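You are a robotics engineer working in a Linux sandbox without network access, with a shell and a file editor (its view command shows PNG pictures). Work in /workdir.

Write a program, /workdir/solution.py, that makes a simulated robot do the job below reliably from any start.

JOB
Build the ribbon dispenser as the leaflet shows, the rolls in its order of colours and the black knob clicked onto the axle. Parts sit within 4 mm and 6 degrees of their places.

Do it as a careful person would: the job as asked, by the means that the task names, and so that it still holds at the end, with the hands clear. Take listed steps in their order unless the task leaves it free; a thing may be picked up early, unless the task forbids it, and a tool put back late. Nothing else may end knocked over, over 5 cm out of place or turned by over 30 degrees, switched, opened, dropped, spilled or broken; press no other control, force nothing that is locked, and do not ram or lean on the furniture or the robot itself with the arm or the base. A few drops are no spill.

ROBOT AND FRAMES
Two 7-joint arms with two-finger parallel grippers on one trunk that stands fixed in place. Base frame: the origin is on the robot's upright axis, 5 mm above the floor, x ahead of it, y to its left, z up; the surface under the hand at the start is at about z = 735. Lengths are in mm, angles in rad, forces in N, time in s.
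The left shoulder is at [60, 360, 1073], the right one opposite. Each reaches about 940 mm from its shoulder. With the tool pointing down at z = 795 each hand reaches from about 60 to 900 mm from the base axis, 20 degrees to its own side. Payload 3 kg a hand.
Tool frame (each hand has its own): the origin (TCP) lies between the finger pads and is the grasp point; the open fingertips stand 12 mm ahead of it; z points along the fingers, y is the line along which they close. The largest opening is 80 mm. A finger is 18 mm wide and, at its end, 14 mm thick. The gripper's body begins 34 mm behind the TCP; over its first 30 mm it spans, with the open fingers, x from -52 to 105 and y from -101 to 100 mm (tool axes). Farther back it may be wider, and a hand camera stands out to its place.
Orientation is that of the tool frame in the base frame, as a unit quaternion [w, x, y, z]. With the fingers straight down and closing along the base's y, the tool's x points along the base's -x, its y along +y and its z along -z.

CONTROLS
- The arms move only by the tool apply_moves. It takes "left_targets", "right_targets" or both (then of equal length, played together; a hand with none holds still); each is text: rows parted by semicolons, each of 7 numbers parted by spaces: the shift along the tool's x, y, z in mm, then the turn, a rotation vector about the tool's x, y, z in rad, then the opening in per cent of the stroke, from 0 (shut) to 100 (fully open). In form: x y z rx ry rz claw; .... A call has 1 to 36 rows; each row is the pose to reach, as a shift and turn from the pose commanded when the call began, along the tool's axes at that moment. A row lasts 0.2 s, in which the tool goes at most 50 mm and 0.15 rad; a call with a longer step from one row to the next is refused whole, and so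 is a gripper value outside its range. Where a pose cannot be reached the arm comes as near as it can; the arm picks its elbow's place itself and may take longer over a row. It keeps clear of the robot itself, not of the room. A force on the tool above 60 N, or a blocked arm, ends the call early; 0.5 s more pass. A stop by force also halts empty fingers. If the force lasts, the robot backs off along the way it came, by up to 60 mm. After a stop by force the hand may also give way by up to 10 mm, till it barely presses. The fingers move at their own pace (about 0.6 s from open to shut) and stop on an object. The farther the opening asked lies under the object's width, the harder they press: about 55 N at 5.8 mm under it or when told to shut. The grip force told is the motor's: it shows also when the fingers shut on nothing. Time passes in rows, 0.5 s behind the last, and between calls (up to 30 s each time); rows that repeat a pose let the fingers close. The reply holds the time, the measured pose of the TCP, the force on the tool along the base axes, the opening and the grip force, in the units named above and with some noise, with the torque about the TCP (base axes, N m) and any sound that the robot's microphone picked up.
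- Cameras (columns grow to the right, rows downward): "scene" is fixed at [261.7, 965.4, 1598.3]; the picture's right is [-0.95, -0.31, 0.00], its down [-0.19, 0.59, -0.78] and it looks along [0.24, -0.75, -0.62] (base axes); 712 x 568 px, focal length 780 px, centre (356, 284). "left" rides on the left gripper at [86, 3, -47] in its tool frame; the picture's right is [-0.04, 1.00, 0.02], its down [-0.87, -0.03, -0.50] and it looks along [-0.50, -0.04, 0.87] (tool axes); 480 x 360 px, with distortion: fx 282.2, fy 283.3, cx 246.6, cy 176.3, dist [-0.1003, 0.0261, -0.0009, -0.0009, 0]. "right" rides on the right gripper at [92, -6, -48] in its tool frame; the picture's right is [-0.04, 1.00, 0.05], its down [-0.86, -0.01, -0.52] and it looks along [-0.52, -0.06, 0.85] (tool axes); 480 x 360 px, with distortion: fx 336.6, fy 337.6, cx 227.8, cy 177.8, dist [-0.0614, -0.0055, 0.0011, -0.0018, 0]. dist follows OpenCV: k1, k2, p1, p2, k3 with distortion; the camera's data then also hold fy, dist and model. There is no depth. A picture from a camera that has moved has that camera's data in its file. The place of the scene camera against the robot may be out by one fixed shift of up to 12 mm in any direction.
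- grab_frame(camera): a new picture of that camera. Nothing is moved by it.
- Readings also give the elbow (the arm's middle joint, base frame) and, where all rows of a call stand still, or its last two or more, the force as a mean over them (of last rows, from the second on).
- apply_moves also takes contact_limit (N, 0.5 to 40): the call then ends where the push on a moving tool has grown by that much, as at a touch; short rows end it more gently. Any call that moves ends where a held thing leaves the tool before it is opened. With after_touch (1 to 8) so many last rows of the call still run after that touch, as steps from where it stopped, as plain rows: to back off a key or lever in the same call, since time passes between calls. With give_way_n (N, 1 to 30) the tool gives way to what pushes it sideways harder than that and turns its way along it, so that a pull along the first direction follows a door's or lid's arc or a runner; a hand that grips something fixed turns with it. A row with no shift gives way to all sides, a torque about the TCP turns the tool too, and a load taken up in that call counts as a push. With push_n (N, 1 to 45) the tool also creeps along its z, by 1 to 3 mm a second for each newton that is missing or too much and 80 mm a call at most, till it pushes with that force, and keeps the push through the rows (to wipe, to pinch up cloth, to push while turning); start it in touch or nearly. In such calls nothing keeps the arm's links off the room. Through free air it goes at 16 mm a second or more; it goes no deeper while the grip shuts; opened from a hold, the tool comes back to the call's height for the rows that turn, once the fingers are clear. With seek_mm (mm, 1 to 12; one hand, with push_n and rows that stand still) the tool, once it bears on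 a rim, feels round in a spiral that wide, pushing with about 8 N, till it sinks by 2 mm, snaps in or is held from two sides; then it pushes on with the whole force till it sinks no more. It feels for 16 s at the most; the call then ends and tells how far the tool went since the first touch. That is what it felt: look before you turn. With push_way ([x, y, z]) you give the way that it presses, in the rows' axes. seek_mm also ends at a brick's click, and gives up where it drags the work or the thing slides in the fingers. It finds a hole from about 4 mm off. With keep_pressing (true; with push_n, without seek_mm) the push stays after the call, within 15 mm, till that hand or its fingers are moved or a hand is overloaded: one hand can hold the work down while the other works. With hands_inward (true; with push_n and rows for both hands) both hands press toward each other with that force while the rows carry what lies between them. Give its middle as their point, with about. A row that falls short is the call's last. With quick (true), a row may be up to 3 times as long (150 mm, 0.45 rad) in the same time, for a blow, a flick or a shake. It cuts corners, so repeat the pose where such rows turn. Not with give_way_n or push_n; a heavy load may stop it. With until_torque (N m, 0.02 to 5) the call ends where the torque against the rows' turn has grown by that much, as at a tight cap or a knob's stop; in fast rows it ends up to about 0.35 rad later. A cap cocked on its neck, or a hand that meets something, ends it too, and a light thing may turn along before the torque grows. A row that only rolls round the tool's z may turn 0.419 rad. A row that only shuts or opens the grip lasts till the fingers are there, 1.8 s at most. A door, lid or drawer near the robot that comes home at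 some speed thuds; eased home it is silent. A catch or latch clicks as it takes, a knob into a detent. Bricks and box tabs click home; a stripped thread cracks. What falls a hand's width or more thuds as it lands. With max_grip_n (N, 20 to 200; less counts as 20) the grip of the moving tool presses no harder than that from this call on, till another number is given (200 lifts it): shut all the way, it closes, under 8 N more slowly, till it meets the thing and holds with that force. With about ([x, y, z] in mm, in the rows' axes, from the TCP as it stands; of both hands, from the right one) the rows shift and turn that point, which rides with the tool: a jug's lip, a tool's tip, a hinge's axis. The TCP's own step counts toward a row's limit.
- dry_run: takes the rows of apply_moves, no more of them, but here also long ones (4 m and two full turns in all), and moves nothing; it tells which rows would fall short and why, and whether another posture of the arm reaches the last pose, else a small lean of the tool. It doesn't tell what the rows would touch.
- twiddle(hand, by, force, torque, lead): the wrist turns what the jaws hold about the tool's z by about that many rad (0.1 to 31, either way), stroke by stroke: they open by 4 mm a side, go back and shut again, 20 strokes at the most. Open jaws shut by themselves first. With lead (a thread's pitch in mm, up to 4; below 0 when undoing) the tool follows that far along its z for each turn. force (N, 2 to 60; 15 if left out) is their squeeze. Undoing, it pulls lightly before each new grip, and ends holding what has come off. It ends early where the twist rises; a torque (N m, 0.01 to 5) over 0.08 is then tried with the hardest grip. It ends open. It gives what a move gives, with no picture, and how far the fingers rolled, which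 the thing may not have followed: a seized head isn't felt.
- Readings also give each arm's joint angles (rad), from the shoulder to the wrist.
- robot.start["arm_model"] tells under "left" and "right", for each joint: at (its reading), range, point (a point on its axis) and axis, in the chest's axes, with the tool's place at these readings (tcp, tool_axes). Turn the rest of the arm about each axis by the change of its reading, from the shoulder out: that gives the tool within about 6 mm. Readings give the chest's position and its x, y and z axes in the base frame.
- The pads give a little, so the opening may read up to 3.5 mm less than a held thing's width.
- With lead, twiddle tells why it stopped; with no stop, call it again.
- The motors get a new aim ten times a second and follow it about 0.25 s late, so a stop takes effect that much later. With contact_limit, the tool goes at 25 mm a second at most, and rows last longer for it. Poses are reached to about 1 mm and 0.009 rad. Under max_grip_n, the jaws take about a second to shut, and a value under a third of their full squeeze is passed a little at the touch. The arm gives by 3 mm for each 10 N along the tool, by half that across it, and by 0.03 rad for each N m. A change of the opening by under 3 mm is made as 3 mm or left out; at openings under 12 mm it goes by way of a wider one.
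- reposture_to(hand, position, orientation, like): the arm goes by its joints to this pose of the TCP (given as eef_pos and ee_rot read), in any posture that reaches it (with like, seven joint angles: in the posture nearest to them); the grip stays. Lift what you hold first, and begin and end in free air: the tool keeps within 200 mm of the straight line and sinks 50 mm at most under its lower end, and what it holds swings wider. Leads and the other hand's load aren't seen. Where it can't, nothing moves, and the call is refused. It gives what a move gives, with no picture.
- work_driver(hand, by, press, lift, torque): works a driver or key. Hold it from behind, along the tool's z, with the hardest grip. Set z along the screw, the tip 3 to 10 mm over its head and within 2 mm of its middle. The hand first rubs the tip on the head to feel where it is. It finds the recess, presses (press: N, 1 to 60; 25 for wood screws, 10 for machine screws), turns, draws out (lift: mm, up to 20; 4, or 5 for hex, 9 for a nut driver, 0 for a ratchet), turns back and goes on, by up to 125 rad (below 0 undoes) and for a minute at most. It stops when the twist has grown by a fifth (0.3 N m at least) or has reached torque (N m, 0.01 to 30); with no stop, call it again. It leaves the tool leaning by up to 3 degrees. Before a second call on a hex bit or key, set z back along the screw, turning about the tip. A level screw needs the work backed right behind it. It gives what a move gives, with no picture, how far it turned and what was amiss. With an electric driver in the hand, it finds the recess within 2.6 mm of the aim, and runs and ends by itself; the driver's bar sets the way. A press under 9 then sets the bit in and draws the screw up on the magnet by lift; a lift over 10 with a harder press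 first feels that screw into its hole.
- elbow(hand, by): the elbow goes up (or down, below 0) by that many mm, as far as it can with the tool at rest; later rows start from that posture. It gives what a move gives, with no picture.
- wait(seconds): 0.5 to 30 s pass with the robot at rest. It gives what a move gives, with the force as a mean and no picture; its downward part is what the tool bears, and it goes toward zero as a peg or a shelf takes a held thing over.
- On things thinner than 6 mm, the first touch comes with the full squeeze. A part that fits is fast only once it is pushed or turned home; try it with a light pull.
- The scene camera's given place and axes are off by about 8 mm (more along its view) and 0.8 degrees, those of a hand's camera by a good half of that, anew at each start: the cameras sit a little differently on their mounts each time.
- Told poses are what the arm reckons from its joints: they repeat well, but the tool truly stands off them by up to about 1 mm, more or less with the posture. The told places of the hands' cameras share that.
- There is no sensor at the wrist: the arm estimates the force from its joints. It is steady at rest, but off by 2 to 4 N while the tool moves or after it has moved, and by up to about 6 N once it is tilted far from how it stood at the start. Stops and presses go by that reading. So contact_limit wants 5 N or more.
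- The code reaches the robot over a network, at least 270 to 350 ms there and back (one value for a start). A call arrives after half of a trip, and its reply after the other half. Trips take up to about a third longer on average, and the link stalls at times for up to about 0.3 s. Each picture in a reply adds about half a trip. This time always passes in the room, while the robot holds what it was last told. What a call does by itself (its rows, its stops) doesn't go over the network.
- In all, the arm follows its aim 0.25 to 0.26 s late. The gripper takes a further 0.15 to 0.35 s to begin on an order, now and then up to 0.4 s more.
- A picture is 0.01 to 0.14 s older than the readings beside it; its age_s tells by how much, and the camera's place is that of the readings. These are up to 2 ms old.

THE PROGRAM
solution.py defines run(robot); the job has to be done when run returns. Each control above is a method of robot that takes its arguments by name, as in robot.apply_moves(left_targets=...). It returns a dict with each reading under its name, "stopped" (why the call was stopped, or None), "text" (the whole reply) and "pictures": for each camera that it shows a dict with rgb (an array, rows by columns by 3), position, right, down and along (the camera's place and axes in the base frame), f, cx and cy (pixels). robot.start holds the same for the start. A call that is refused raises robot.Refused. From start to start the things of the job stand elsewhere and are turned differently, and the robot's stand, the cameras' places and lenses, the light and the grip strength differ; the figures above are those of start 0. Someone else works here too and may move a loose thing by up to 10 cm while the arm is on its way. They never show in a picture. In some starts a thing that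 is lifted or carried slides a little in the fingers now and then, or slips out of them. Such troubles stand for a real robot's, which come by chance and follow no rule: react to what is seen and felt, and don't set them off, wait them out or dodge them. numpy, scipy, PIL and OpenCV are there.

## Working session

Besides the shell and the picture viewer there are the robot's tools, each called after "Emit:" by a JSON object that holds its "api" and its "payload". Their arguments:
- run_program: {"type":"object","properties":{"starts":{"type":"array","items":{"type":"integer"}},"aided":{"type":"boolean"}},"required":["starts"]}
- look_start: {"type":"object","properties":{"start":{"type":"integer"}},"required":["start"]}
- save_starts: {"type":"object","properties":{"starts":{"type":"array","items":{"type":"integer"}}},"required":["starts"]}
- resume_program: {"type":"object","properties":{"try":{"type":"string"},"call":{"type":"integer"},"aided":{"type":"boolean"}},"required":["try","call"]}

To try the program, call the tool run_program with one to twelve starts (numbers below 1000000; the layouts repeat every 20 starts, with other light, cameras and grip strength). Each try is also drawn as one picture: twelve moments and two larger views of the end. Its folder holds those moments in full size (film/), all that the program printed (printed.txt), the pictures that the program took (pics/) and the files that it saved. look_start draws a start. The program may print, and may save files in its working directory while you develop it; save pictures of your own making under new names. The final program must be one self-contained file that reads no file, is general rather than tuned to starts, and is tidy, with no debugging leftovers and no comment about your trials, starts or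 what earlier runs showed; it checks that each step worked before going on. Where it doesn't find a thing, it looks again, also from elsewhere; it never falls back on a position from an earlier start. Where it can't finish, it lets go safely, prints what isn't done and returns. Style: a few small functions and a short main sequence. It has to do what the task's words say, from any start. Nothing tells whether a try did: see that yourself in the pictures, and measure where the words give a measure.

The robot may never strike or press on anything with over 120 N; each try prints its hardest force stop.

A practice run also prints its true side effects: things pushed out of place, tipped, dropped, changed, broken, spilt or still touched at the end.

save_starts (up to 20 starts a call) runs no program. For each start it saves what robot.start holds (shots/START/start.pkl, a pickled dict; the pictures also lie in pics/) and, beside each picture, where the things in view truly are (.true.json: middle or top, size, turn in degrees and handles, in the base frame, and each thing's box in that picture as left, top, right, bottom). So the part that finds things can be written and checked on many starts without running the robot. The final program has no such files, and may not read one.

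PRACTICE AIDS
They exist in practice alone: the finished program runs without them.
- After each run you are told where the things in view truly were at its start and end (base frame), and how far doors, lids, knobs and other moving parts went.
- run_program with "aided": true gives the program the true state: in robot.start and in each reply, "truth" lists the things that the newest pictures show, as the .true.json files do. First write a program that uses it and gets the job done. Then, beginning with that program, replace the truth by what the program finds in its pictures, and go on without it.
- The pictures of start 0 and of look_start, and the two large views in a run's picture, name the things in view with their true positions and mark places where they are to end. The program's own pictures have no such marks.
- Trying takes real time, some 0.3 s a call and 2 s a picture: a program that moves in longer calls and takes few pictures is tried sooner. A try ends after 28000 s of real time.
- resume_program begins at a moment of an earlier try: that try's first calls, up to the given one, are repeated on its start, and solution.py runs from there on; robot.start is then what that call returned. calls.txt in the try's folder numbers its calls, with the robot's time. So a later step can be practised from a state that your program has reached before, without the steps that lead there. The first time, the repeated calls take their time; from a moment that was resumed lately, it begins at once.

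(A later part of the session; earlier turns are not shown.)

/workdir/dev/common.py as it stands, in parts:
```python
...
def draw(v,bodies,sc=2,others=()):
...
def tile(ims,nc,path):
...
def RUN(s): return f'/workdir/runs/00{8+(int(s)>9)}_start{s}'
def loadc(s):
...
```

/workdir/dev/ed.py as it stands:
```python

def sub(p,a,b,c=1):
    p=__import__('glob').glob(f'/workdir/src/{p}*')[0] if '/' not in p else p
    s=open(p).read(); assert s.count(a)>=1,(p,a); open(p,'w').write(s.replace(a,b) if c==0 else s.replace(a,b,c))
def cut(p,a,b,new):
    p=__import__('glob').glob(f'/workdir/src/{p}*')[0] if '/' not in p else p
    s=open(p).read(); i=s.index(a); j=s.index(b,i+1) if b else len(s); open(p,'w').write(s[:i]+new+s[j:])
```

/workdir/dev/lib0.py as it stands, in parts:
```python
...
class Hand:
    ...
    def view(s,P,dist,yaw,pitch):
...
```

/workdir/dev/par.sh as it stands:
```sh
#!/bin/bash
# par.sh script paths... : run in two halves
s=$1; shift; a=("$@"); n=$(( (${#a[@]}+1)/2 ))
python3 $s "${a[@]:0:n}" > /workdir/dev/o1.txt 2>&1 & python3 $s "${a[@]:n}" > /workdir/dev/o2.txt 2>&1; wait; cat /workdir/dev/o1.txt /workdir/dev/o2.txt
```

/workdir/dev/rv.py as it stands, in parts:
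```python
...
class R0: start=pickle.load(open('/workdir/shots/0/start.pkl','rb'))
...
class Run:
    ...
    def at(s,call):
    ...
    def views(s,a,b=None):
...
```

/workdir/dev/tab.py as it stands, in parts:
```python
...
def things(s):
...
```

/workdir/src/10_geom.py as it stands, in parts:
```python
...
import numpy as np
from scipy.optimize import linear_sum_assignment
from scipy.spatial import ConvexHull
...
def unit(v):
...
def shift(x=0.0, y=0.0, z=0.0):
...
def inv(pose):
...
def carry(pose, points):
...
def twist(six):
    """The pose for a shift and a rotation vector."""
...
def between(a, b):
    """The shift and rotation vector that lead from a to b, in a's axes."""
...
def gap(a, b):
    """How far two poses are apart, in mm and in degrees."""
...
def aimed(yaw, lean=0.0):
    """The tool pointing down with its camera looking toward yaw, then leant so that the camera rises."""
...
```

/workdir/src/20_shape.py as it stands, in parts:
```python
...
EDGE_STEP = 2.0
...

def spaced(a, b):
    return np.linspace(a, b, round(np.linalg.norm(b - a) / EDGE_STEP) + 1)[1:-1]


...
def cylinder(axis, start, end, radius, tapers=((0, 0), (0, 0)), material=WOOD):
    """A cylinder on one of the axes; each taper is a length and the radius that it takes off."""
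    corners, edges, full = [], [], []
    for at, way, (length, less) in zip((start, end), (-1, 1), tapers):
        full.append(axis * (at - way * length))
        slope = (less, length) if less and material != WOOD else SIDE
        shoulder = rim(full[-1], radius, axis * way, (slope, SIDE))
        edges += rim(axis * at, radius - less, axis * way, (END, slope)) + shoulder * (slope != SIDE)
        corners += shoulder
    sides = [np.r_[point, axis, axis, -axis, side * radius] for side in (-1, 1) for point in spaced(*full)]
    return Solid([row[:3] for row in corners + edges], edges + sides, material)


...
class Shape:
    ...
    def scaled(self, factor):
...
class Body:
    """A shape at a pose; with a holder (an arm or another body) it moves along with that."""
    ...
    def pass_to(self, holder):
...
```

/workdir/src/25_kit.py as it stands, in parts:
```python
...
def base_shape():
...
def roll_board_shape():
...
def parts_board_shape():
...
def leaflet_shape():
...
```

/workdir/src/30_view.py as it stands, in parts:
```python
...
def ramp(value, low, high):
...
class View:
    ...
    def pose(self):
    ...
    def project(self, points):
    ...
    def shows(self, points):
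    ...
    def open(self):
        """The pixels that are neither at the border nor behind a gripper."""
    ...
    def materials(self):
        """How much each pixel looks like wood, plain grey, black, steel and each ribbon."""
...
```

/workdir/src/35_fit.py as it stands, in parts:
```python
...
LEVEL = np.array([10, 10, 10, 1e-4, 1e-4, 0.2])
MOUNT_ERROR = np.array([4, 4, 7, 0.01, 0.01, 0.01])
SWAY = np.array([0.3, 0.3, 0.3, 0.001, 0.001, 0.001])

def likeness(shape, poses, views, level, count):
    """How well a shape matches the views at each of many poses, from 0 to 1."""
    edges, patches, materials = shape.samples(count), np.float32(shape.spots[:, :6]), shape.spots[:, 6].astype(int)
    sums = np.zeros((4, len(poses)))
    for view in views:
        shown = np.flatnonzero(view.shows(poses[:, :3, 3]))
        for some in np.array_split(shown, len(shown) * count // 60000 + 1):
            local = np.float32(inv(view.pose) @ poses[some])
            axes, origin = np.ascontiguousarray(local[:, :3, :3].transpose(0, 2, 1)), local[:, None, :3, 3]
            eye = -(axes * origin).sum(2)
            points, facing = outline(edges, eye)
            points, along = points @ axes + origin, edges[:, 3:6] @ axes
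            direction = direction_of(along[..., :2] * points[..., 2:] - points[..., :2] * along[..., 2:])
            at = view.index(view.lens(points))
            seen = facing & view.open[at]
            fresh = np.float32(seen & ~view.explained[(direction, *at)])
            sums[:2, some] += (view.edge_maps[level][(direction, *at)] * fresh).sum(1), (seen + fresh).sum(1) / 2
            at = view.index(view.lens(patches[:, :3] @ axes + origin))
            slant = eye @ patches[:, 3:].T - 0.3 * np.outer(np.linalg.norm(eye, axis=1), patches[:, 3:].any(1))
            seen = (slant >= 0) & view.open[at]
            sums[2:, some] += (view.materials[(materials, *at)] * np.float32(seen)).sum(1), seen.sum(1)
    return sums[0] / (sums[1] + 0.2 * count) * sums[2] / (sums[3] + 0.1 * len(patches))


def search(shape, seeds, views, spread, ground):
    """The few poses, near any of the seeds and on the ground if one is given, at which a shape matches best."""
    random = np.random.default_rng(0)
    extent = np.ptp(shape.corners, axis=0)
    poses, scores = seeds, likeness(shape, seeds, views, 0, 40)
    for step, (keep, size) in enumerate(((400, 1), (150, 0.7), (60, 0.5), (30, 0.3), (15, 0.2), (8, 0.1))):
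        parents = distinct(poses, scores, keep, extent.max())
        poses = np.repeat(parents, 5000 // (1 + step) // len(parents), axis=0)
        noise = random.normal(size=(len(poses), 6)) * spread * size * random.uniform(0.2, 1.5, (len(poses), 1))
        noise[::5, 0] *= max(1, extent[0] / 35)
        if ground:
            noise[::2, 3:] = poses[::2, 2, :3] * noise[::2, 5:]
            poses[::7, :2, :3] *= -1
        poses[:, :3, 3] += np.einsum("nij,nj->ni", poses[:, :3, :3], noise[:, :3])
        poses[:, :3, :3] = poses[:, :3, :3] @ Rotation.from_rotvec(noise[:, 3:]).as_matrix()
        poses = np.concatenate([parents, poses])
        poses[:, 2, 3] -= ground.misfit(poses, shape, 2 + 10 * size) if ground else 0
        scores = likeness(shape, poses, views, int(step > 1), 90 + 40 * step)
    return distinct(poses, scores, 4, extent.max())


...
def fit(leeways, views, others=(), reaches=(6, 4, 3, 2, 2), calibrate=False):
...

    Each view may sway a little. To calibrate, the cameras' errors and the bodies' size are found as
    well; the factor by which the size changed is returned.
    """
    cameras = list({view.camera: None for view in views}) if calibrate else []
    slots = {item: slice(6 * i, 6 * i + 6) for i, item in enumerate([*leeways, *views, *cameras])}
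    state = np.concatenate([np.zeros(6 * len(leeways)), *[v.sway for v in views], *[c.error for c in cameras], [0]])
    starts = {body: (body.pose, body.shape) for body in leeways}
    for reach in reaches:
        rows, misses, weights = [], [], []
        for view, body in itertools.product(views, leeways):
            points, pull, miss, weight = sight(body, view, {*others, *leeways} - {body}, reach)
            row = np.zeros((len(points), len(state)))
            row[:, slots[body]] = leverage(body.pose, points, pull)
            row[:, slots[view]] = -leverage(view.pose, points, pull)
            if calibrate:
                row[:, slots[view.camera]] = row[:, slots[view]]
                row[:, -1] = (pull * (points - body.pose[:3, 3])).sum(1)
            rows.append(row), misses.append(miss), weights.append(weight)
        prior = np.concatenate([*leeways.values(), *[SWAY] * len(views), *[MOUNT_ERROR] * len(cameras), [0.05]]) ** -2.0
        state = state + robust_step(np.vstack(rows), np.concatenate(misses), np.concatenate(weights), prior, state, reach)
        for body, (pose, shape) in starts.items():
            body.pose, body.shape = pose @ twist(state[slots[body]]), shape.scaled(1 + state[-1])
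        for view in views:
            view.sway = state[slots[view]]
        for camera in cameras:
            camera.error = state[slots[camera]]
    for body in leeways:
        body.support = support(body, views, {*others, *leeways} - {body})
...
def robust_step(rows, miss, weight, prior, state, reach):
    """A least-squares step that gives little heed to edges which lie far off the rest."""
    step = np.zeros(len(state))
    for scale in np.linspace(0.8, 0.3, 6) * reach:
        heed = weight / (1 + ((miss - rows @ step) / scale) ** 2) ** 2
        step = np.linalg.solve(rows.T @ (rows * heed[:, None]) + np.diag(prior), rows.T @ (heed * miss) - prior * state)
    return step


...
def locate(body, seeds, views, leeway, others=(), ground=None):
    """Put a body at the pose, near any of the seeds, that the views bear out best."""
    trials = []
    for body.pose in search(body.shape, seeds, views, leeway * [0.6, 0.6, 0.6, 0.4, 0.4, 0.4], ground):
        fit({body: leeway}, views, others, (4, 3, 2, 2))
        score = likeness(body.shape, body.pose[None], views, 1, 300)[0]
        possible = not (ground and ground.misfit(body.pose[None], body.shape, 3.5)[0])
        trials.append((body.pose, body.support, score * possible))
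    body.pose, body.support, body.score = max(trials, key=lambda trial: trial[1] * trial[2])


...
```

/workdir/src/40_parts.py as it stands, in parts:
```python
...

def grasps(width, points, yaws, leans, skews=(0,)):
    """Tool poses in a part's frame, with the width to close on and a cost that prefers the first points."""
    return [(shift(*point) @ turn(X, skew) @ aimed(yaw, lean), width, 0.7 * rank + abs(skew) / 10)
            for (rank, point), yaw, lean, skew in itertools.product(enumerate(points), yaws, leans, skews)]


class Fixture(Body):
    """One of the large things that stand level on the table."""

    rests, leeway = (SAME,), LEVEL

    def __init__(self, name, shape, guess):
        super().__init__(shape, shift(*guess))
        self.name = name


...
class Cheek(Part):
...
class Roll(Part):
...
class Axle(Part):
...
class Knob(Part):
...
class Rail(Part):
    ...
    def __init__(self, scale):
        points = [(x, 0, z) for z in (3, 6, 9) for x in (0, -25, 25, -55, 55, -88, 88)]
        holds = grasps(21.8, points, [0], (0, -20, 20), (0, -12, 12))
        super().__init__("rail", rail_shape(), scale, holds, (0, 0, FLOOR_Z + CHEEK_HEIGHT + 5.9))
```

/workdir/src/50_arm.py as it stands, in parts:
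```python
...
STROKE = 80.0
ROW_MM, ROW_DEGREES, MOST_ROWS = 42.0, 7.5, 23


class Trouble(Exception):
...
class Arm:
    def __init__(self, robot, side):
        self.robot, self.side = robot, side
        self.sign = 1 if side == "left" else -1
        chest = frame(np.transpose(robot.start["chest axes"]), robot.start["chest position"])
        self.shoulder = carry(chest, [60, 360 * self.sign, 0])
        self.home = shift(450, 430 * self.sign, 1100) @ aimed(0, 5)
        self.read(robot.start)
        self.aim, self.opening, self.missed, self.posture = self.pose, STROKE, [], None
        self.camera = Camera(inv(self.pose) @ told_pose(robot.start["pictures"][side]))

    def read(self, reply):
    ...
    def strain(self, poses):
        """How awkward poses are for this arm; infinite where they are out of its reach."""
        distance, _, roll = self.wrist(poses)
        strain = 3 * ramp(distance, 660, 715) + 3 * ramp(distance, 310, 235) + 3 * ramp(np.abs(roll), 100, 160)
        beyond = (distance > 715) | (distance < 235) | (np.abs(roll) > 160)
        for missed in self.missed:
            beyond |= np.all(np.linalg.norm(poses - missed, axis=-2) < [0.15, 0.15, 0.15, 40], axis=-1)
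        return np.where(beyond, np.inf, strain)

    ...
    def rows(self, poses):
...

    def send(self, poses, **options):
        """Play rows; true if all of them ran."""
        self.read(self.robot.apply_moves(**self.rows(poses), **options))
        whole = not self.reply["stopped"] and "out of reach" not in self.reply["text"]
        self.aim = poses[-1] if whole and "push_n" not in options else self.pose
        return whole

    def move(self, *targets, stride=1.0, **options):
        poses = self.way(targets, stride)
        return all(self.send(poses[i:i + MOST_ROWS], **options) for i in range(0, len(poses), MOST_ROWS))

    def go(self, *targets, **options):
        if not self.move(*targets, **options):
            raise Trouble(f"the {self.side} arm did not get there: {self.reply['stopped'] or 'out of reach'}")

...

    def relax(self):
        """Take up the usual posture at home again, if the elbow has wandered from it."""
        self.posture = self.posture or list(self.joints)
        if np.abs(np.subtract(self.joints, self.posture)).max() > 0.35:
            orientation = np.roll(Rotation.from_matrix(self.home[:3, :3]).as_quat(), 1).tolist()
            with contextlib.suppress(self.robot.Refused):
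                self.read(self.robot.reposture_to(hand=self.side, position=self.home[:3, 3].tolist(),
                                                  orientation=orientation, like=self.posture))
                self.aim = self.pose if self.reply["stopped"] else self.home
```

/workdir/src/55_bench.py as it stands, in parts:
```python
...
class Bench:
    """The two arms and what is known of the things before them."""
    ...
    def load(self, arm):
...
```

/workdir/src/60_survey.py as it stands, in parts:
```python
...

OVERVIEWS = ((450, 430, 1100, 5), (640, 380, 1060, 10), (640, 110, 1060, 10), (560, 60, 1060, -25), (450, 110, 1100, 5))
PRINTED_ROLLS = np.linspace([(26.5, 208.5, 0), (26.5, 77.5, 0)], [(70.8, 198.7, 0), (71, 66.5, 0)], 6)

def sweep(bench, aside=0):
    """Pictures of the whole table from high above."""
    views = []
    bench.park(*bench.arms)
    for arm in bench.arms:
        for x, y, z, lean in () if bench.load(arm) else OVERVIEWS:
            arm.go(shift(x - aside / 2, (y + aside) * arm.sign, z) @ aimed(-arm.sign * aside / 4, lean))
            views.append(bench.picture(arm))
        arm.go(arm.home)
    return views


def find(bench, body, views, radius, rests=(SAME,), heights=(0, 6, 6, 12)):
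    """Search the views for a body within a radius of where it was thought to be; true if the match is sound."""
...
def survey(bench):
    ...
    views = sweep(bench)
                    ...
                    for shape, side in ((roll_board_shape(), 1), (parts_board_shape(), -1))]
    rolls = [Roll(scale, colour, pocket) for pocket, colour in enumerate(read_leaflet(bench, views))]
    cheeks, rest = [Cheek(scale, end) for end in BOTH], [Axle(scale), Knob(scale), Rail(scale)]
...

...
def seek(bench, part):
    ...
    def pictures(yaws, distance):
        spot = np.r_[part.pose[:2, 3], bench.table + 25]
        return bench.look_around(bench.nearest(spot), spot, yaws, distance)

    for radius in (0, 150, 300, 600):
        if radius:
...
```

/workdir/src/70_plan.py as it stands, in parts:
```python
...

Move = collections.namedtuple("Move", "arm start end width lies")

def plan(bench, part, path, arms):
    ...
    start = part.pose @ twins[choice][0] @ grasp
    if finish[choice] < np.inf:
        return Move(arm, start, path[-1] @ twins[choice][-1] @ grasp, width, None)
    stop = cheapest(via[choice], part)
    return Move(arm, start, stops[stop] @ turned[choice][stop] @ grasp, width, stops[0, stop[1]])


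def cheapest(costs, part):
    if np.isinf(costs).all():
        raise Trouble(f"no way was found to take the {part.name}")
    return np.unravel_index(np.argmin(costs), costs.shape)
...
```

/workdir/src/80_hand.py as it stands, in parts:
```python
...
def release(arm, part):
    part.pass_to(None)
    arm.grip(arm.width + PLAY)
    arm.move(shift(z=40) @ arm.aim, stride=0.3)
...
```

```bash
cd /workdir && cp -r src /tmp/src_013 && cat > /tmp/e1.py <<'EOF'
exec(open('dev/ed.py').read())
# --- shapes: the rod's long sides count less against the head
sub('20','''def spaced(a, b):
    return np.linspace(a, b, round(np.linalg.norm(b - a) / EDGE_STEP) + 1)[1:-1]''','''def spaced(a, b, most=200):
    return np.linspace(a, b, min(round(np.linalg.norm(b - a) / EDGE_STEP), most) + 1)[1:-1]''')
sub('20','for point in spaced(*full)]','for point in spaced(*full, 40)]')
# --- fit: leeways are matrices
cut('35','LOOSE =','MOUNT_ERROR','''# A leeway's columns are the shifts and turns, in a body's own axes, by which it may be off.
LOOSE = np.diag([10, 10, 10, 0.2, 0.2, 0.2])
LEVEL = np.diag([10, 10, 10, 1e-4, 1e-4, 0.2])
''')
sub('35','''    sums = np.zeros((4, len(poses)))
''','''    kinds = np.float32(materials[:, None] == np.unique(materials))
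    sums, colours = np.zeros((2, len(poses))), np.zeros((2, len(poses), kinds.shape[1]))
''')
sub('35','sums[:2, some] +=','sums[:, some] +=')
cut('35','            sums[2:, some] +=','def search','''            colours[:, some] += (view.materials[(materials, *at)] * seen) @ kinds, seen @ kinds
    coloured = colours[0].sum(1) / (colours[1].sum(1) + 0.1 * len(patches))
    none_lacking = ramp((colours[0] + 1) / (colours[1] + 1), 0.1, 0.5).min(1)
    return sums[0] / (sums[1] + 0.2 * count) * coloured * none_lacking


''')
sub('35','def search(shape, seeds, views, spread, ground):','def search(shape, seeds, views, leeway, ground):')
sub('35','''        noise = random.normal(size=(len(poses), 6)) * spread * size * random.uniform(0.2, 1.5, (len(poses), 1))
''','''        noise = random.normal(0, [0.6, 0.6, 0.6, 0.4, 0.4, 0.4], (len(poses), 6)) @ leeway.T
        noise *= size * random.uniform(0.2, 1.5, (len(poses), 1))
''')
sub('35','''        prior = np.concatenate([*leeways.values(), *[SWAY] * len(views), *[MOUNT_ERROR] * len(cameras), [0.05]]) ** -2.0
''','')
sub('35','''    for reach in reaches:
        rows, misses''','''    spread = block_diag(*leeways.values(), *[SWAY] * len(views), *[MOUNT_ERROR] * len(cameras), 0.05)
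    prior = inv(spread @ spread.T)
    for reach in reaches:
        rows, misses''')
sub('35','MOUNT_ERROR = np.array','MOUNT_ERROR = np.diag')
sub('35','SWAY = np.array','SWAY = np.diag')
sub('35','+ np.diag(prior), rows.T @ (heed * miss) - prior * state)','+ prior, rows.T @ (heed * miss) - prior @ state)')
sub('35','leeway * [0.6, 0.6, 0.6, 0.4, 0.4, 0.4], ground)','leeway, ground)')
sub('10','from scipy.optimize','from scipy.linalg import block_diag\nfrom scipy.optimize')
EOF
python3 /tmp/e1.py
cat > dev/t5.py <<'EOF'
exec(open('/workdir/dev/rv.py').read())
def log(*a): pass
for s in sys.argv[1:]:
    vs,tr,sc,bp=loadc(s); z=bp[2,3]; B=Bench(R0); B.table=z
    sv=[v for v in vs if v.tag=='survey']; ps=pickle.load(open(RUN(s)+'/things.pkl','rb'))
    B.things=[Body(sh.scaled(sc),p) for sh,p in zip((base_shape(),roll_board_shape(),parts_board_shape()),ps)]; out=f'{s}: '
    B.things.append(Body(leaflet_shape(),pickle.load(open(RUN(s)+'/leaf.pkl','rb'))))
    L=[sv[i] for i in (0,1,2,4)]; R=[sv[i] for i in (5,6,7,9)]; t00=time.time()
    for b in [Rail(sc),Knob(sc),Axle(sc),Cheek(sc,-1),Cheek(sc,1)]:
        roll=isinstance(b,Roll); b.pose=B.things[2-roll].pose
        ok=find(B,b,L if roll else R,230,b.rests[:1])
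        t=min((t for t in tr if b.name.split()[-1] in t['name']),key=lambda t:np.linalg.norm(b.pose[:3,3]-t['centre'])); 
        e=np.linalg.norm(b.pose[:3,3]+5.5*isinstance(b,Cheek)*Z-t['centre'])
        if e<9: tr.remove(t)
        if not roll or e>3.5 or not ok or b.score<.17: out+=f"{b.name.split()[-1]} {e:.1f} {b.support:.2f} {b.score:.2f}{'  !!!' if e>3.5 else ''}{'' if ok else ' NO'}| "
    print(out,f'{time.time()-t00:.0f}s',flush=True)
EOF
time dev/par.sh dev/t5.py $(seq 0 19)
```

```text
0: rail 2.7 0.91 0.55| knob 0.8 0.97 0.45| axle 1.0 0.90 0.64| cheek 0.9 0.89 0.50| cheek 0.8 0.84 0.44|  9s
1: rail 1.1 0.87 0.52| knob 0.3 0.97 0.50| axle 0.9 0.82 0.61| cheek 1.4 0.86 0.42| cheek 1.6 0.87 0.36|  10s
2: rail 0.3 0.95 0.52| knob 0.2 0.92 0.55| axle 3.1 0.95 0.63| cheek 0.7 0.87 0.39| cheek 0.8 0.83 0.36|  10s
3: rail 0.5 0.86 0.64| knob 0.7 0.97 0.67| axle 1.0 0.82 0.59| cheek 0.6 0.87 0.48| cheek 0.6 0.92 0.46|  10s
4: rail 0.4 0.99 0.69| knob 0.7 0.96 0.64| axle 0.6 0.98 0.59| cheek 0.9 0.90 0.32| cheek 0.4 0.90 0.30|  9s
5: rail 188.1 0.57 0.29  !!! NO| knob 1.4 0.90 0.46| axle 5.6 0.78 0.55  !!!| cheek 0.9 0.88 0.54| cheek 1.0 0.93 0.50|  9s
6: rail 0.7 0.93 0.66| knob 1.3 0.97 0.73| axle 49.6 0.45 0.46  !!! NO| cheek 1.5 0.90 0.52| cheek 1.0 0.90 0.51|  10s
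7: rail 0.4 0.95 0.68| knob 2.7 0.94 0.61| axle 1.3 0.86 0.65| cheek 1.6 0.90 0.49| cheek 1.8 0.85 0.39|  9s
8: rail 1.1 0.86 0.69| knob 0.5 0.97 0.52| axle 0.8 0.92 0.62| cheek 1.6 0.92 0.56| cheek 1.1 0.91 0.44|  9s
9: rail 0.6 0.99 0.76| knob 0.7 0.97 0.59| axle 1.1 0.98 0.62| cheek 1.0 0.89 0.47| cheek 0.8 0.84 0.44|  10s
10: rail 0.7 0.97 0.74| knob 1.9 0.96 0.55| axle 3.2 0.87 0.57| cheek 0.6 0.89 0.49| cheek 0.6 0.88 0.45|  9s
11: rail 1.4 0.97 0.31| knob 1.0 0.90 0.60| axle 0.9 0.88 0.52| cheek 1.5 0.86 0.32| cheek 96.8 0.42 0.15  !!! NO|  9s
12: rail 1.0 0.81 0.52| knob 1.1 0.90 0.68| axle 0.8 0.86 0.60| cheek 1.0 0.86 0.45| cheek 1.4 0.84 0.42|  10s
13: rail 0.8 0.97 0.60| knob 0.9 0.97 0.75| axle 1.6 0.88 0.59| cheek 0.6 0.90 0.54| cheek 0.8 0.90 0.45|  10s
14: rail 0.5 0.98 0.69| knob 0.8 0.93 0.59| axle 4.8 0.77 0.53  !!!| cheek 7.8 0.81 0.35  !!!| cheek 0.7 0.87 0.30|  9s
15: rail 0.5 0.96 0.63| knob 0.7 0.96 0.72| axle 1.1 0.84 0.55| cheek 1.1 0.92 0.52| cheek 1.9 0.89 0.50|  9s
16: rail 1.2 0.91 0.45| knob 0.6 0.97 0.74| axle 0.8 1.01 0.58| cheek 0.6 0.94 0.57| cheek 1.6 0.84 0.31|  8s
17: rail 1.1 0.89 0.68| knob 0.8 0.97 0.69| axle 0.9 0.85 0.54| cheek 0.9 0.91 0.48| cheek 1.1 0.90 0.47|  10s
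18: rail 1.1 0.90 0.54| knob 1.5 0.91 0.56| axle 3.7 0.89 0.54  !!!| cheek 0.4 0.91 0.43| cheek 0.8 0.90 0.40|  10s
19: rail 0.8 0.90 0.71| knob 2.4 0.89 0.55| axle 1.9 1.00 0.61| cheek 0.5 0.90 0.44| cheek 0.8 0.76 0.44|  10s
real	1m38.803s
user	3m13.564s
sys	0m1.125s
```

```bash
cd /workdir && grep -n "find axle" runs/013_start{0,5,11}/log.txt | cut -c1-160; cat > dev/t9.py <<'EOF'
exec(open('/workdir/dev/rv.py').read())
import re
DBG=dict(truth=[])
for name in sys.argv[1:]:
    r=Run(name)
    for l in open(r.dir+'/log.txt'):
        m=re.match(r'\[(\d+) .*find axle s(\S+) e\[(.*?)\] (\w+) (\d+) \S+ \[(.*?)\]',l)
        if not m: continue
        call,rad=int(m[1]),int(m[5]); pos=np.array(m[6].split(),float); true=pos-np.array(m[3].split(),float)
        if rad not in (25,230) or (rad==25 and np.linalg.norm(pos-true)>30): continue
        b=r.at(call); p=r.parts[8]
        vs=r.views(call-(11 if rad>25 else 5),call)
        if rad==230:
            vs=vs[-3:]+[v for v in r.views(1,24) if v.shows(b.boards[1].pose[:3,3])][:2]; p.pose=b.boards[1].pose
        else: p.pose=shift(*pos)
        log=lambda *a:None
        ok=find(b,p,vs,rad,p.rests)
        print(name,call,rad,len(vs),'was',m[2],m[3],'| now',ok,round(p.support,2),round(p.score,2),p.pose[:3,3]-true)
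EOF
dev/par.sh dev/t9.py 013_start14 013_start0 013_start5 013_start11
```

```text
runs/013_start0/log.txt:13:[85 176s] find axle s0.86 e[ 0.3  0.3 -1. ] True 230 0.65 [ 557.3 -338.7  751. ] [-0.27 -0.96 -0.  ]
runs/013_start5/log.txt:13:[84 168s] find axle s0.89 e[-1.4  0.5 -0.2] True 230 0.64 [ 613.6 -250.5  754.8] [ 0.67 -0.75  0.  ]
runs/013_start5/log.txt:128:[421 866s] find axle s0.93 e[-0.5 -0.1 -1. ] True 25 0.61 [ 615.5 -250.1  754. ] [ 0.67 -0.74 -0.02]
runs/013_start5/log.txt:133:[443 917s] find axle s0.64 e[3.6 4.3 2. ] True 25 0.52 [524.6 104.3 748. ] [-0.88 -0.47  0.1 ]
runs/013_start5/log.txt:143:[490 1013s] find axle s0.71 e[1.8 5.2 2.9] True 25 0.50 [520.8 106.2 748.9] [-0.86 -0.5   0.06]
runs/013_start5/log.txt:148:[527 1083s] find axle s0.75 e[0.8 4.7 2.7] True 25 0.50 [519.8 105.7 748.7] [-0.86 -0.51  0.03]
runs/013_start5/log.txt:150:[542 1114s] find axle s0.64 e[3.9 5.  2.2] True 25 0.52 [522.9 106.  748.2] [-0.88 -0.47  0.11]
runs/013_start5/log.txt:155:[564 1154s] find axle s0.65 e[3.  6.4 6.8] True 25 0.49 [522.  107.4 752.8] [-0.86 -0.5   0.03]
runs/013_start11/log.txt:13:[88 193s] find axle s0.79 e[-0.7  1.5  0.3] True 230 0.61 [ 711.3 -436.5  764.3] [-0.02 -1.   -0.02]
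runs/013_start11/log.txt:131:[502 995s] find axle s0.92 e[0.1 0.6 0.2] True 25 0.56 [725.1  29.6 756.2] [-0.99 -0.11  0.01]
runs/013_start11/log.txt:133:[518 1029s] find axle s0.92 e[0.1 0.7 0.2] True 25 0.61 [725.1  29.7 756.2] [-0.99 -0.12  0.01]
runs/013_start11/log.txt:137:[538 1070s] find axle s0.80 e[0.2 0.7 0.7] True 25 0.58 [ 671.2 -299.3  753.7] [-1.    0.    0.04]
runs/013_start11/log.txt:148:[596 1192s] find axle s0.50 e[-26.9  35.5   3.5] False 25 0.17 [590.1 -81.5 783.5] [-0.29 -0.96  0.01]
runs/013_start11/log.txt:149:[605 1206s] find axle s0.40 e[-70.   30.5 -18.6] False 150 0.29 [547.  -86.5 761.4] [-0.02 -1.    0.03]
runs/013_start11/log.txt:150:[628 1242s] find axle s0.58 e[ -93.5 -225.6  -17.7] True 300 0.42 [ 523.5 -342.6  762.3] [-0.01 -1.   -0.04]
runs/013_start11/log.txt:151:[634 1258s] find axle s0.67 e[ -92.9 -354.9  -28. ] True 25 0.53 [ 524.1 -471.9  752. ] [-0.05 -1.    0.03]
runs/013_start11/log.txt:155:[674 1326s] find axle s0.64 e[ -97.3 -500.6  -27.9] True 25 0.42 [ 519.7 -617.6  752.1] [-0.05 -1.    0.05]
runs/013_start11/log.txt:157:[686 1350s] find axle s0.70 e[-101.  -451.6  -20.8] True 25 0.31 [ 516.  -568.6  759.2] [ 0.03  1.   -0.  ]
runs/013_start11/log.txt:162:[706 1388s] find axle s0.57 e[ -99.4 -429.4   -7. ] False 25 0.31 [ 517.6 -546.4  773. ] [ 0.04  1.   -0.  ]
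runs/013_start11/log.txt:163:[715 1404s] find axle s0.38 e[-272.  -443.8  -10.1] False 150 0.34 [ 345.  -560.8  769.9] [-0.99  0.08  0.15]
runs/013_start11/log.txt:164:[738 1440s] find axle s0.65 e[-111.2 -544.7   -0.3] True 300 0.53 [ 505.8 -661.7  779.7] [-0.02 -1.   -0.02]
runs/013_start11/log.txt:165:[744 1456s] find axle s0.70 e[ -97.5 -384.7  -24.4] True 25 0.35 [ 519.5 -501.7  755.6] [-0.    1.    0.06]
013_start14 87 230 5 was 0.91 211.3 217.2  -3.3 | now True 0.69 0.59 [-2.38  0.64  0.2 ]
013_start14 476 25 2 was 0.74 -0.7 -0.8 -1.9 | now True 0.74 0.51 [-1.08 -0.43 -0.59]
013_start14 555 25 2 was 0.86 -3.5  3.   2.1 | now True 0.77 0.54 [-2.79  0.75 -0.89]
013_start14 575 25 2 was 0.87 -3.2  2.9  1.5 | now True 0.75 0.55 [-3.43  3.7   2.47]
013_start0 85 230 5 was 0.86  0.3  0.3 -1.  | now True 0.8 0.62 [ 0.41  0.21 -0.22]
013_start5 84 230 5 was 0.89 -1.4  0.5 -0.2 | now True 0.78 0.54 [-1.48  0.35 -2.74]
013_start5 421 25 2 was 0.93 -0.5 -0.1 -1.  | now True 0.85 0.56 [ 0.12  1.05 -3.27]
013_start5 443 25 2 was 0.64 3.6 4.3 2.  | now True 0.67 0.49 [2.46 5.04 2.55]
013_start5 490 25 2 was 0.71 1.8 5.2 2.9 | now True 0.66 0.52 [-1.05 -0.98 -0.46]
013_start5 527 25 2 was 0.75 0.8 4.7 2.7 | now True 0.65 0.52 [-0.58 -0.76 -0.35]
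013_start5 542 25 2 was 0.64 3.9 5.  2.2 | now True 0.63 0.55 [-0.41  0.37 -0.16]
013_start5 564 25 2 was 0.65 3.  6.4 6.8 | now True 0.58 0.52 [-2.34 -1.79 -0.87]
013_start11 88 230 5 was 0.79 -0.7  1.5  0.3 | now True 0.76 0.56 [-0.1   0.79 -0.87]
013_start11 502 25 2 was 0.92 0.1 0.6 0.2 | now True 0.86 0.55 [0.06 0.61 0.2 ]
013_start11 518 25 2 was 0.92 0.1 0.7 0.2 | now True 0.87 0.59 [0.11 0.64 0.22]
013_start11 538 25 2 was 0.80 0.2 0.7 0.7 | now True 0.82 0.59 [0.1  0.7  0.64]
```

```bash
cd /workdir && cat > /tmp/s1.py <<'EOF'
exec(open('/workdir/dev/rv.py').read())
DBG=dict(truth=[]); log=lambda *a:None
rows=[]
for name,call,pos in (('013_start14',476,(755,-435,759)),('013_start14',555,(718,-72,752)),('013_start5',421,(615,-250,754)),('013_start5',542,(522,106,748)),('013_start11',502,(725,29,756)),('013_start11',538,(671,-299,753))):
    r=Run(name); b=r.at(call); p=r.parts[8]; vs=r.views(call-5,call); p.pose=shift(*pos); find(b,p,vs,25,p.rests)
    for v in r.views(call-5,call+5):
        xs=np.linspace(-115,115,690); P=carry(p.pose,xs[:,None]*X); n=unit(np.cross(p.pose[:3,0],p.pose[:3,3]-v.pose[:3,3]))
        G=P[None]+np.linspace(-14,14,84)[:,None,None]*n
        im=cv2.remap(np.ascontiguousarray(v.rgb[...,::-1]),np.float32(v.project(G)),None,cv2.INTER_CUBIC)
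        for k in (-1,1): im[int(41.5+k*12*b.scale+.5),::12]=(0,255,0)
        rows.append(im)
tile(rows,2,'/workdir/dev/a.png')
EOF
python3 /tmp/s1.py
```

```text
(no output)
```

View /workdir/dev/a.png

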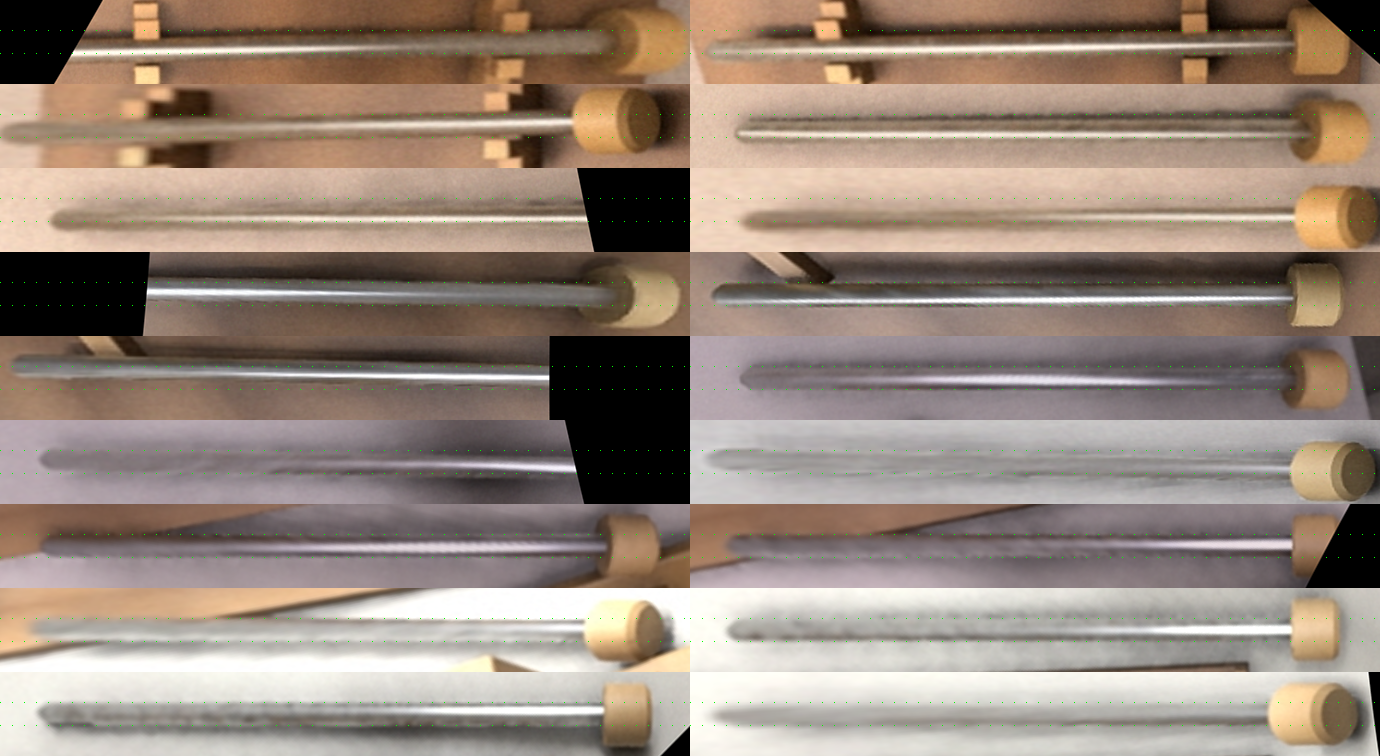

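```bash
cd /workdir && sed -i 's/spaced(\*full, 40)/spaced(*full, 18)/' src/20_shape.py && dev/par.sh dev/t9.py 013_start14 013_start0 013_start5 013_start11; dev/par.sh dev/t5.py $(seq 0 19) | cut -d'|' -f3 | tr '\n' '|'
```

```text
013_start14 87 230 5 was 0.91 211.3 217.2  -3.3 | now True 0.71 0.52 [ 1.64  0.6  -2.02]
013_start14 476 25 2 was 0.74 -0.7 -0.8 -1.9 | now True 0.8 0.47 [-1.59 -0.18  1.85]
013_start14 555 25 2 was 0.86 -3.5  3.   2.1 | now True 0.67 0.55 [-0.26  0.39 -0.55]
013_start14 575 25 2 was 0.87 -3.2  2.9  1.5 | now True 0.64 0.5 [-3.44  6.63  3.8 ]
013_start0 85 230 5 was 0.86  0.3  0.3 -1.  | now True 0.76 0.6 [ 0.47  0.18 -0.25]
013_start5 84 230 5 was 0.89 -1.4  0.5 -0.2 | now True 0.84 0.56 [-0.95  0.76 -0.44]
013_start5 421 25 2 was 0.93 -0.5 -0.1 -1.  | now True 0.81 0.5 [ 0.51  1.29 -3.86]
013_start5 443 25 2 was 0.64 3.6 4.3 2.  | now True 0.66 0.54 [-0.25 -0.17 -0.47]
013_start5 490 25 2 was 0.71 1.8 5.2 2.9 | now True 0.66 0.52 [-0.4  -0.03 -0.34]
013_start5 527 25 2 was 0.75 0.8 4.7 2.7 | now True 0.65 0.54 [-0.09  0.26 -0.36]
013_start5 542 25 2 was 0.64 3.9 5.  2.2 | now True 0.68 0.55 [-0.48  0.29 -0.18]
013_start5 564 25 2 was 0.65 3.  6.4 6.8 | now True 0.66 0.54 [-0.3   0.33 -0.07]
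013_start11 88 230 5 was 0.79 -0.7  1.5  0.3 | now True 0.77 0.53 [-0.03  0.79 -0.87]
013_start11 502 25 2 was 0.92 0.1 0.6 0.2 | now True 0.82 0.54 [0.06 0.61 0.15]
013_start11 518 25 2 was 0.92 0.1 0.7 0.2 | now True 0.86 0.57 [0.09 0.64 0.22]
013_start11 538 25 2 was 0.80 0.2 0.7 0.7 | now True 0.73 0.54 [ 0.13  2.11 -0.37]
 axle 1.1 0.81 0.59| axle 0.9 0.80 0.55| axle 2.5 0.89 0.58| axle 1.3 0.80 0.57| axle 1.1 0.90 0.55| axle 1.2 0.80 0.52| axle 1.8 0.89 0.59| axle 1.4 0.85 0.60| axle 0.9 0.92 0.58| axle 1.3 0.94 0.55| axle 2.7 0.83 0.53| axle 1.0 0.78 0.47| axle 0.7 0.73 0.53| axle 0.6 0.84 0.54| axle 4.3 0.74 0.47  !!!| axle 1.6 0.82 0.52| axle 0.9 0.96 0.55| axle 0.8 0.86 0.49| axle 3.0 0.83 0.49| axle 0.8 0.94 0.53|
```

```bash
cd /workdir && cat > /tmp/s2.py <<'EOF'
exec(open('/workdir/dev/rv.py').read())
ims=[]
for s in (1,2):
    vs,tr,sc,bp=loadc(s); sv=[v for v in vs if v.tag=='survey']
    print([ (t['name'],t['centre'],t['yaw']) for t in tr if 'rail' in t['name'] or 'board' in t['name']], bp[2,3])
    ims+=[draw(sv[i],[],1.5) for i in (5,6)]
tile(ims,2,'/workdir/dev/a.png')
EOF
python3 /tmp/s2.py
```

```text
[('wooden rail', [570.0, -438.0, 747.0], 115.0), ('parts board', [618.0, 223.0, 743.0], -96.0), ('parts board', [665.0, -363.0, 741.0], -64.0)] 731.0745682720582
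[('wooden rail', [588.0, -152.0, 755.0], 67.0), ('parts board', [691.0, 412.0, 761.0], -77.0), ('parts board', [719.0, -225.0, 759.0], -114.0)] 749.074886871394
```

View /workdir/dev/a.png

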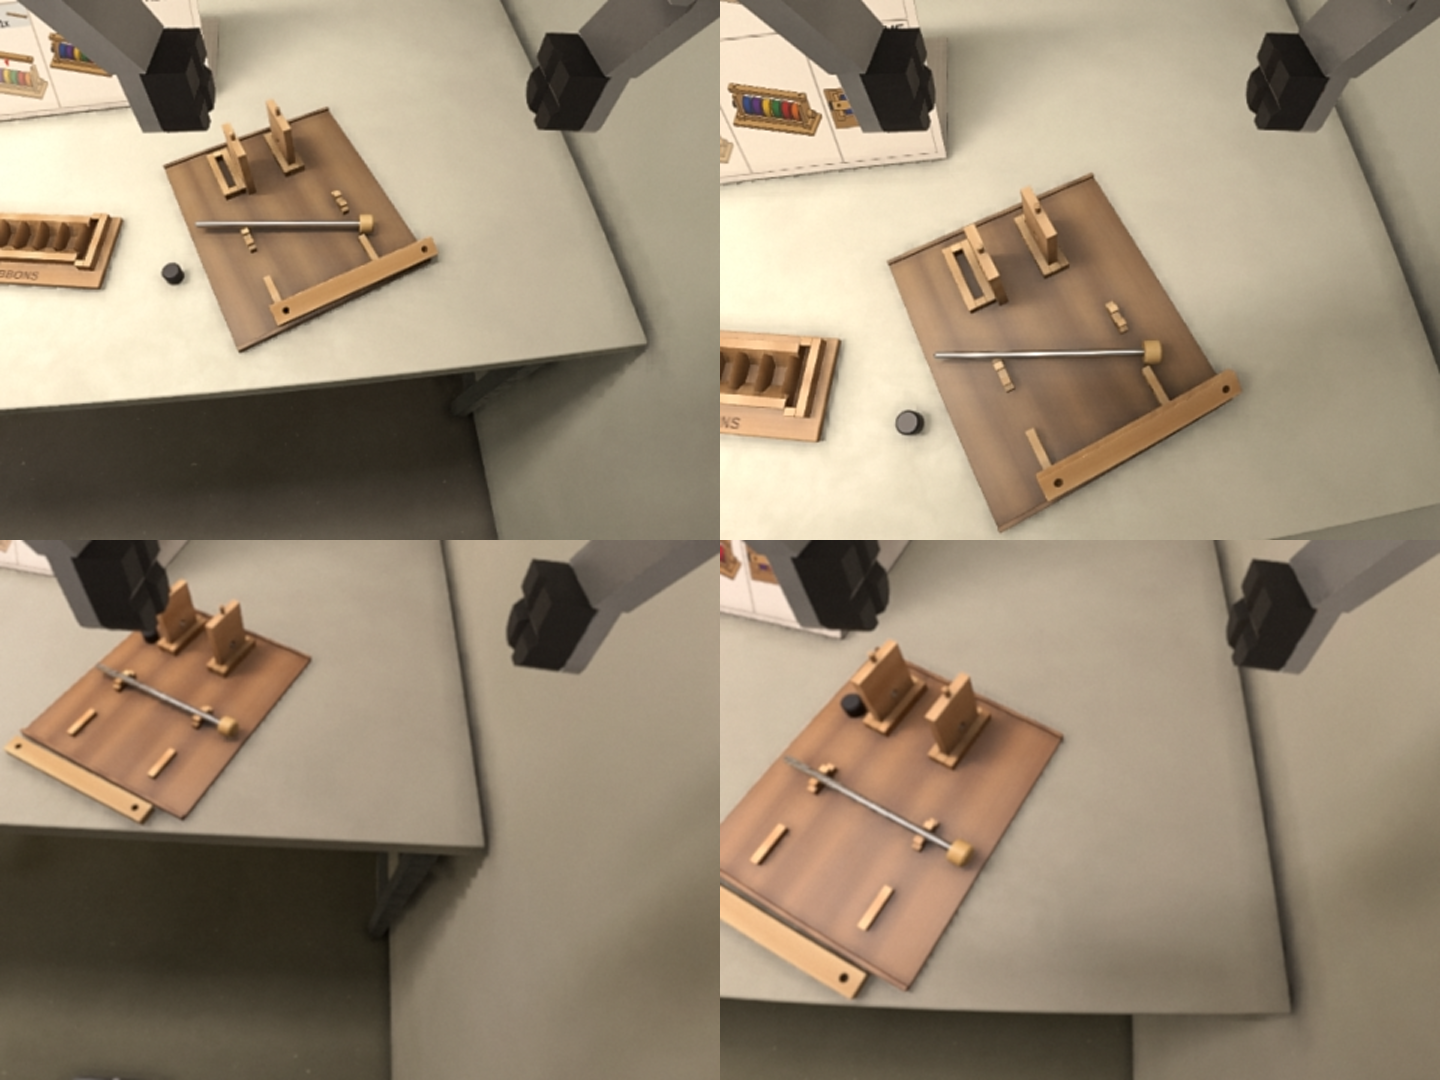

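```bash
cd /workdir && cat > /tmp/e2.py <<'EOF'
exec(open('dev/ed.py').read())
# ---- arm
sub('50','shift(450, 430 * self.sign, 1100)','shift(450, 380 * self.sign, 1100)')
sub('50','''        self.aim, self.opening, self.missed, self.posture = self.pose, STROKE, [], None
''','''        self.aim, self.aim_known, self.opening = self.pose, False, STROKE
        self.missed, self.posture, self.outermost = [], None, 520
''')
sub('50','''        beyond = (distance > 715) | (distance < 235) | (np.abs(roll) > 160)
''','''        beyond = (distance > 715) | (distance < 235) | (np.abs(roll) > 160)
        beyond |= (self.sign * poses[..., 1, :] @ HAND_EXTREMES.T).max(-1) > self.outermost
''')
sub('50','''ROW_MM, ROW_DEGREES, MOST_ROWS = 42.0, 7.5, 23
''','''ROW_MM, ROW_DEGREES, MOST_ROWS = 42.0, 7.5, 23
HAND_EXTREMES = np.array([(x, y, z, 1) for x, y in ((110, 0), (-60, 0), (0, 103), (0, -103)) for z in (-35, -230)])
''')
cut('50','    def send(','    def move(','''    def send(self, poses, **options):
        """Play rows; true if all of them ran."""
        self.read(self.robot.apply_moves(**self.rows(poses), **options))
        whole = not self.reply["stopped"] and "out of reach" not in self.reply["text"]
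        if whole and "push_n" not in options:
            self.aim = poses[-1]
        elif "on the row's line" in self.reply["text"]:
            line = [a @ twist(t * between(a, b)) for a, b in zip([self.aim, *poses], poses) for t in np.linspace(0, 1, 99)]
            self.aim, self.aim_known = min(line, key=lambda pose: sum(gap(pose, self.pose))), False
        else:
            self.aim, self.aim_known = self.pose, False
        return whole

''')
cut('50','    def relax(',None,'''    def relax(self):
        """Go home by the joints, if the elbow has wandered or a stop has left the commanded pose in doubt."""
        self.posture = self.posture or list(self.joints)
        if not self.aim_known or np.abs(np.subtract(self.joints, self.posture)).max() > 0.35:
            orientation = np.roll(Rotation.from_matrix(self.home[:3, :3]).as_quat(), 1).tolist()
            with contextlib.suppress(self.robot.Refused):
                self.read(self.robot.reposture_to(hand=self.side, position=self.home[:3, 3].tolist(),
                                                  orientation=orientation, like=self.posture))
                self.aim_known = not self.reply["stopped"]
                self.aim = self.home if self.aim_known else self.pose


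''')
# ---- survey
sub('60','OVERVIEWS = ((450, 430, 1100, 5), (640, 380, 1060, 10),','OVERVIEWS = ((450, 380, 1100, 5), (640, 380, 1060, 10),')
sub('60','arm.go(shift(x - aside / 2, (y + aside) * arm.sign, z) @ aimed(-arm.sign * aside / 4, lean))','arm.go(shift(x - aside / 2, y * arm.sign, z) @ aimed(arm.sign * aside * (y - 200) / 600, lean))')
sub('60','''    rolls = [Roll(''','''    for arm in bench.arms:
        arm.outermost = max(arm.outermost, *[arm.sign * board.pose[1, 3] + ELBOW_ROOM for board in bench.boards])
    rolls = [Roll(''')
sub('60','PRINTED_ROLLS =','ELBOW_ROOM = 290\nPRINTED_ROLLS =')
sub('60','''        spot = np.r_[part.pose[:2, 3], bench.table + 25]
''','''        spot = np.r_[carry(part.pose, part.landmark)[:2], bench.table + 25]
''')
sub('60','''    for radius in (0, 150, 300, 600):''','''    part.pass_to(None)
    for radius in (0, 150, 300, 600):''')
# ---- plan
sub('70','"arm start end width lies"','"arm start end width offset lies"')
cut('70','    if finish[choice] < np.inf:','def cheapest','''    if finish[choice] < np.inf:
        grasp = twins[choice][-1] @ grasp
        return Move(arm, start, path[-1] @ grasp, width, inv(grasp), None)
    stop = cheapest(via[choice], part)
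    grasp = turned[choice][stop] @ grasp
    return Move(arm, start, stops[stop] @ grasp, width, inv(grasp), stops[0, stop[1]])


''')
cut('40','def grasps(','class Fixture','''def grasps(width, points, yaws, leans):
    """Tool poses in a part's frame, with the width to close on and a cost that prefers the first points."""
    return [(shift(*point) @ aimed(yaw, lean), width, 0.7 * rank)
            for (rank, point), yaw, lean in itertools.product(enumerate(points), yaws, leans)]


''')
sub('40','(0, -20, 20), (0, -12, 12))','(0, -20, 20))')
EOF
python3 /tmp/e2.py; grep -h "commanded pose" runs/013*/log.txt runs/012*/log.txt | grep -o "the commanded pose[^|;]*" | sort | uniq -c; grep -n "push_n" runs/013_start14/calls.txt | head; sed -n 690,698p runs/013_start14/calls.txt | cut -c1-300
```

```text
      1 the commanded pose is now the measured one
      9 the commanded pose now lies on the row's line, as far along as the tool got
690 1410.4 s apply_moves
691 1412.4 s apply_moves
692 1413.7 s wait
693 1415.3 s apply_moves
694 1421.4 s apply_moves
695 1423.3 s apply_moves
696 1425.0 s apply_moves
697 1427.3 s apply_moves
698 1431.9 s apply_moves
```

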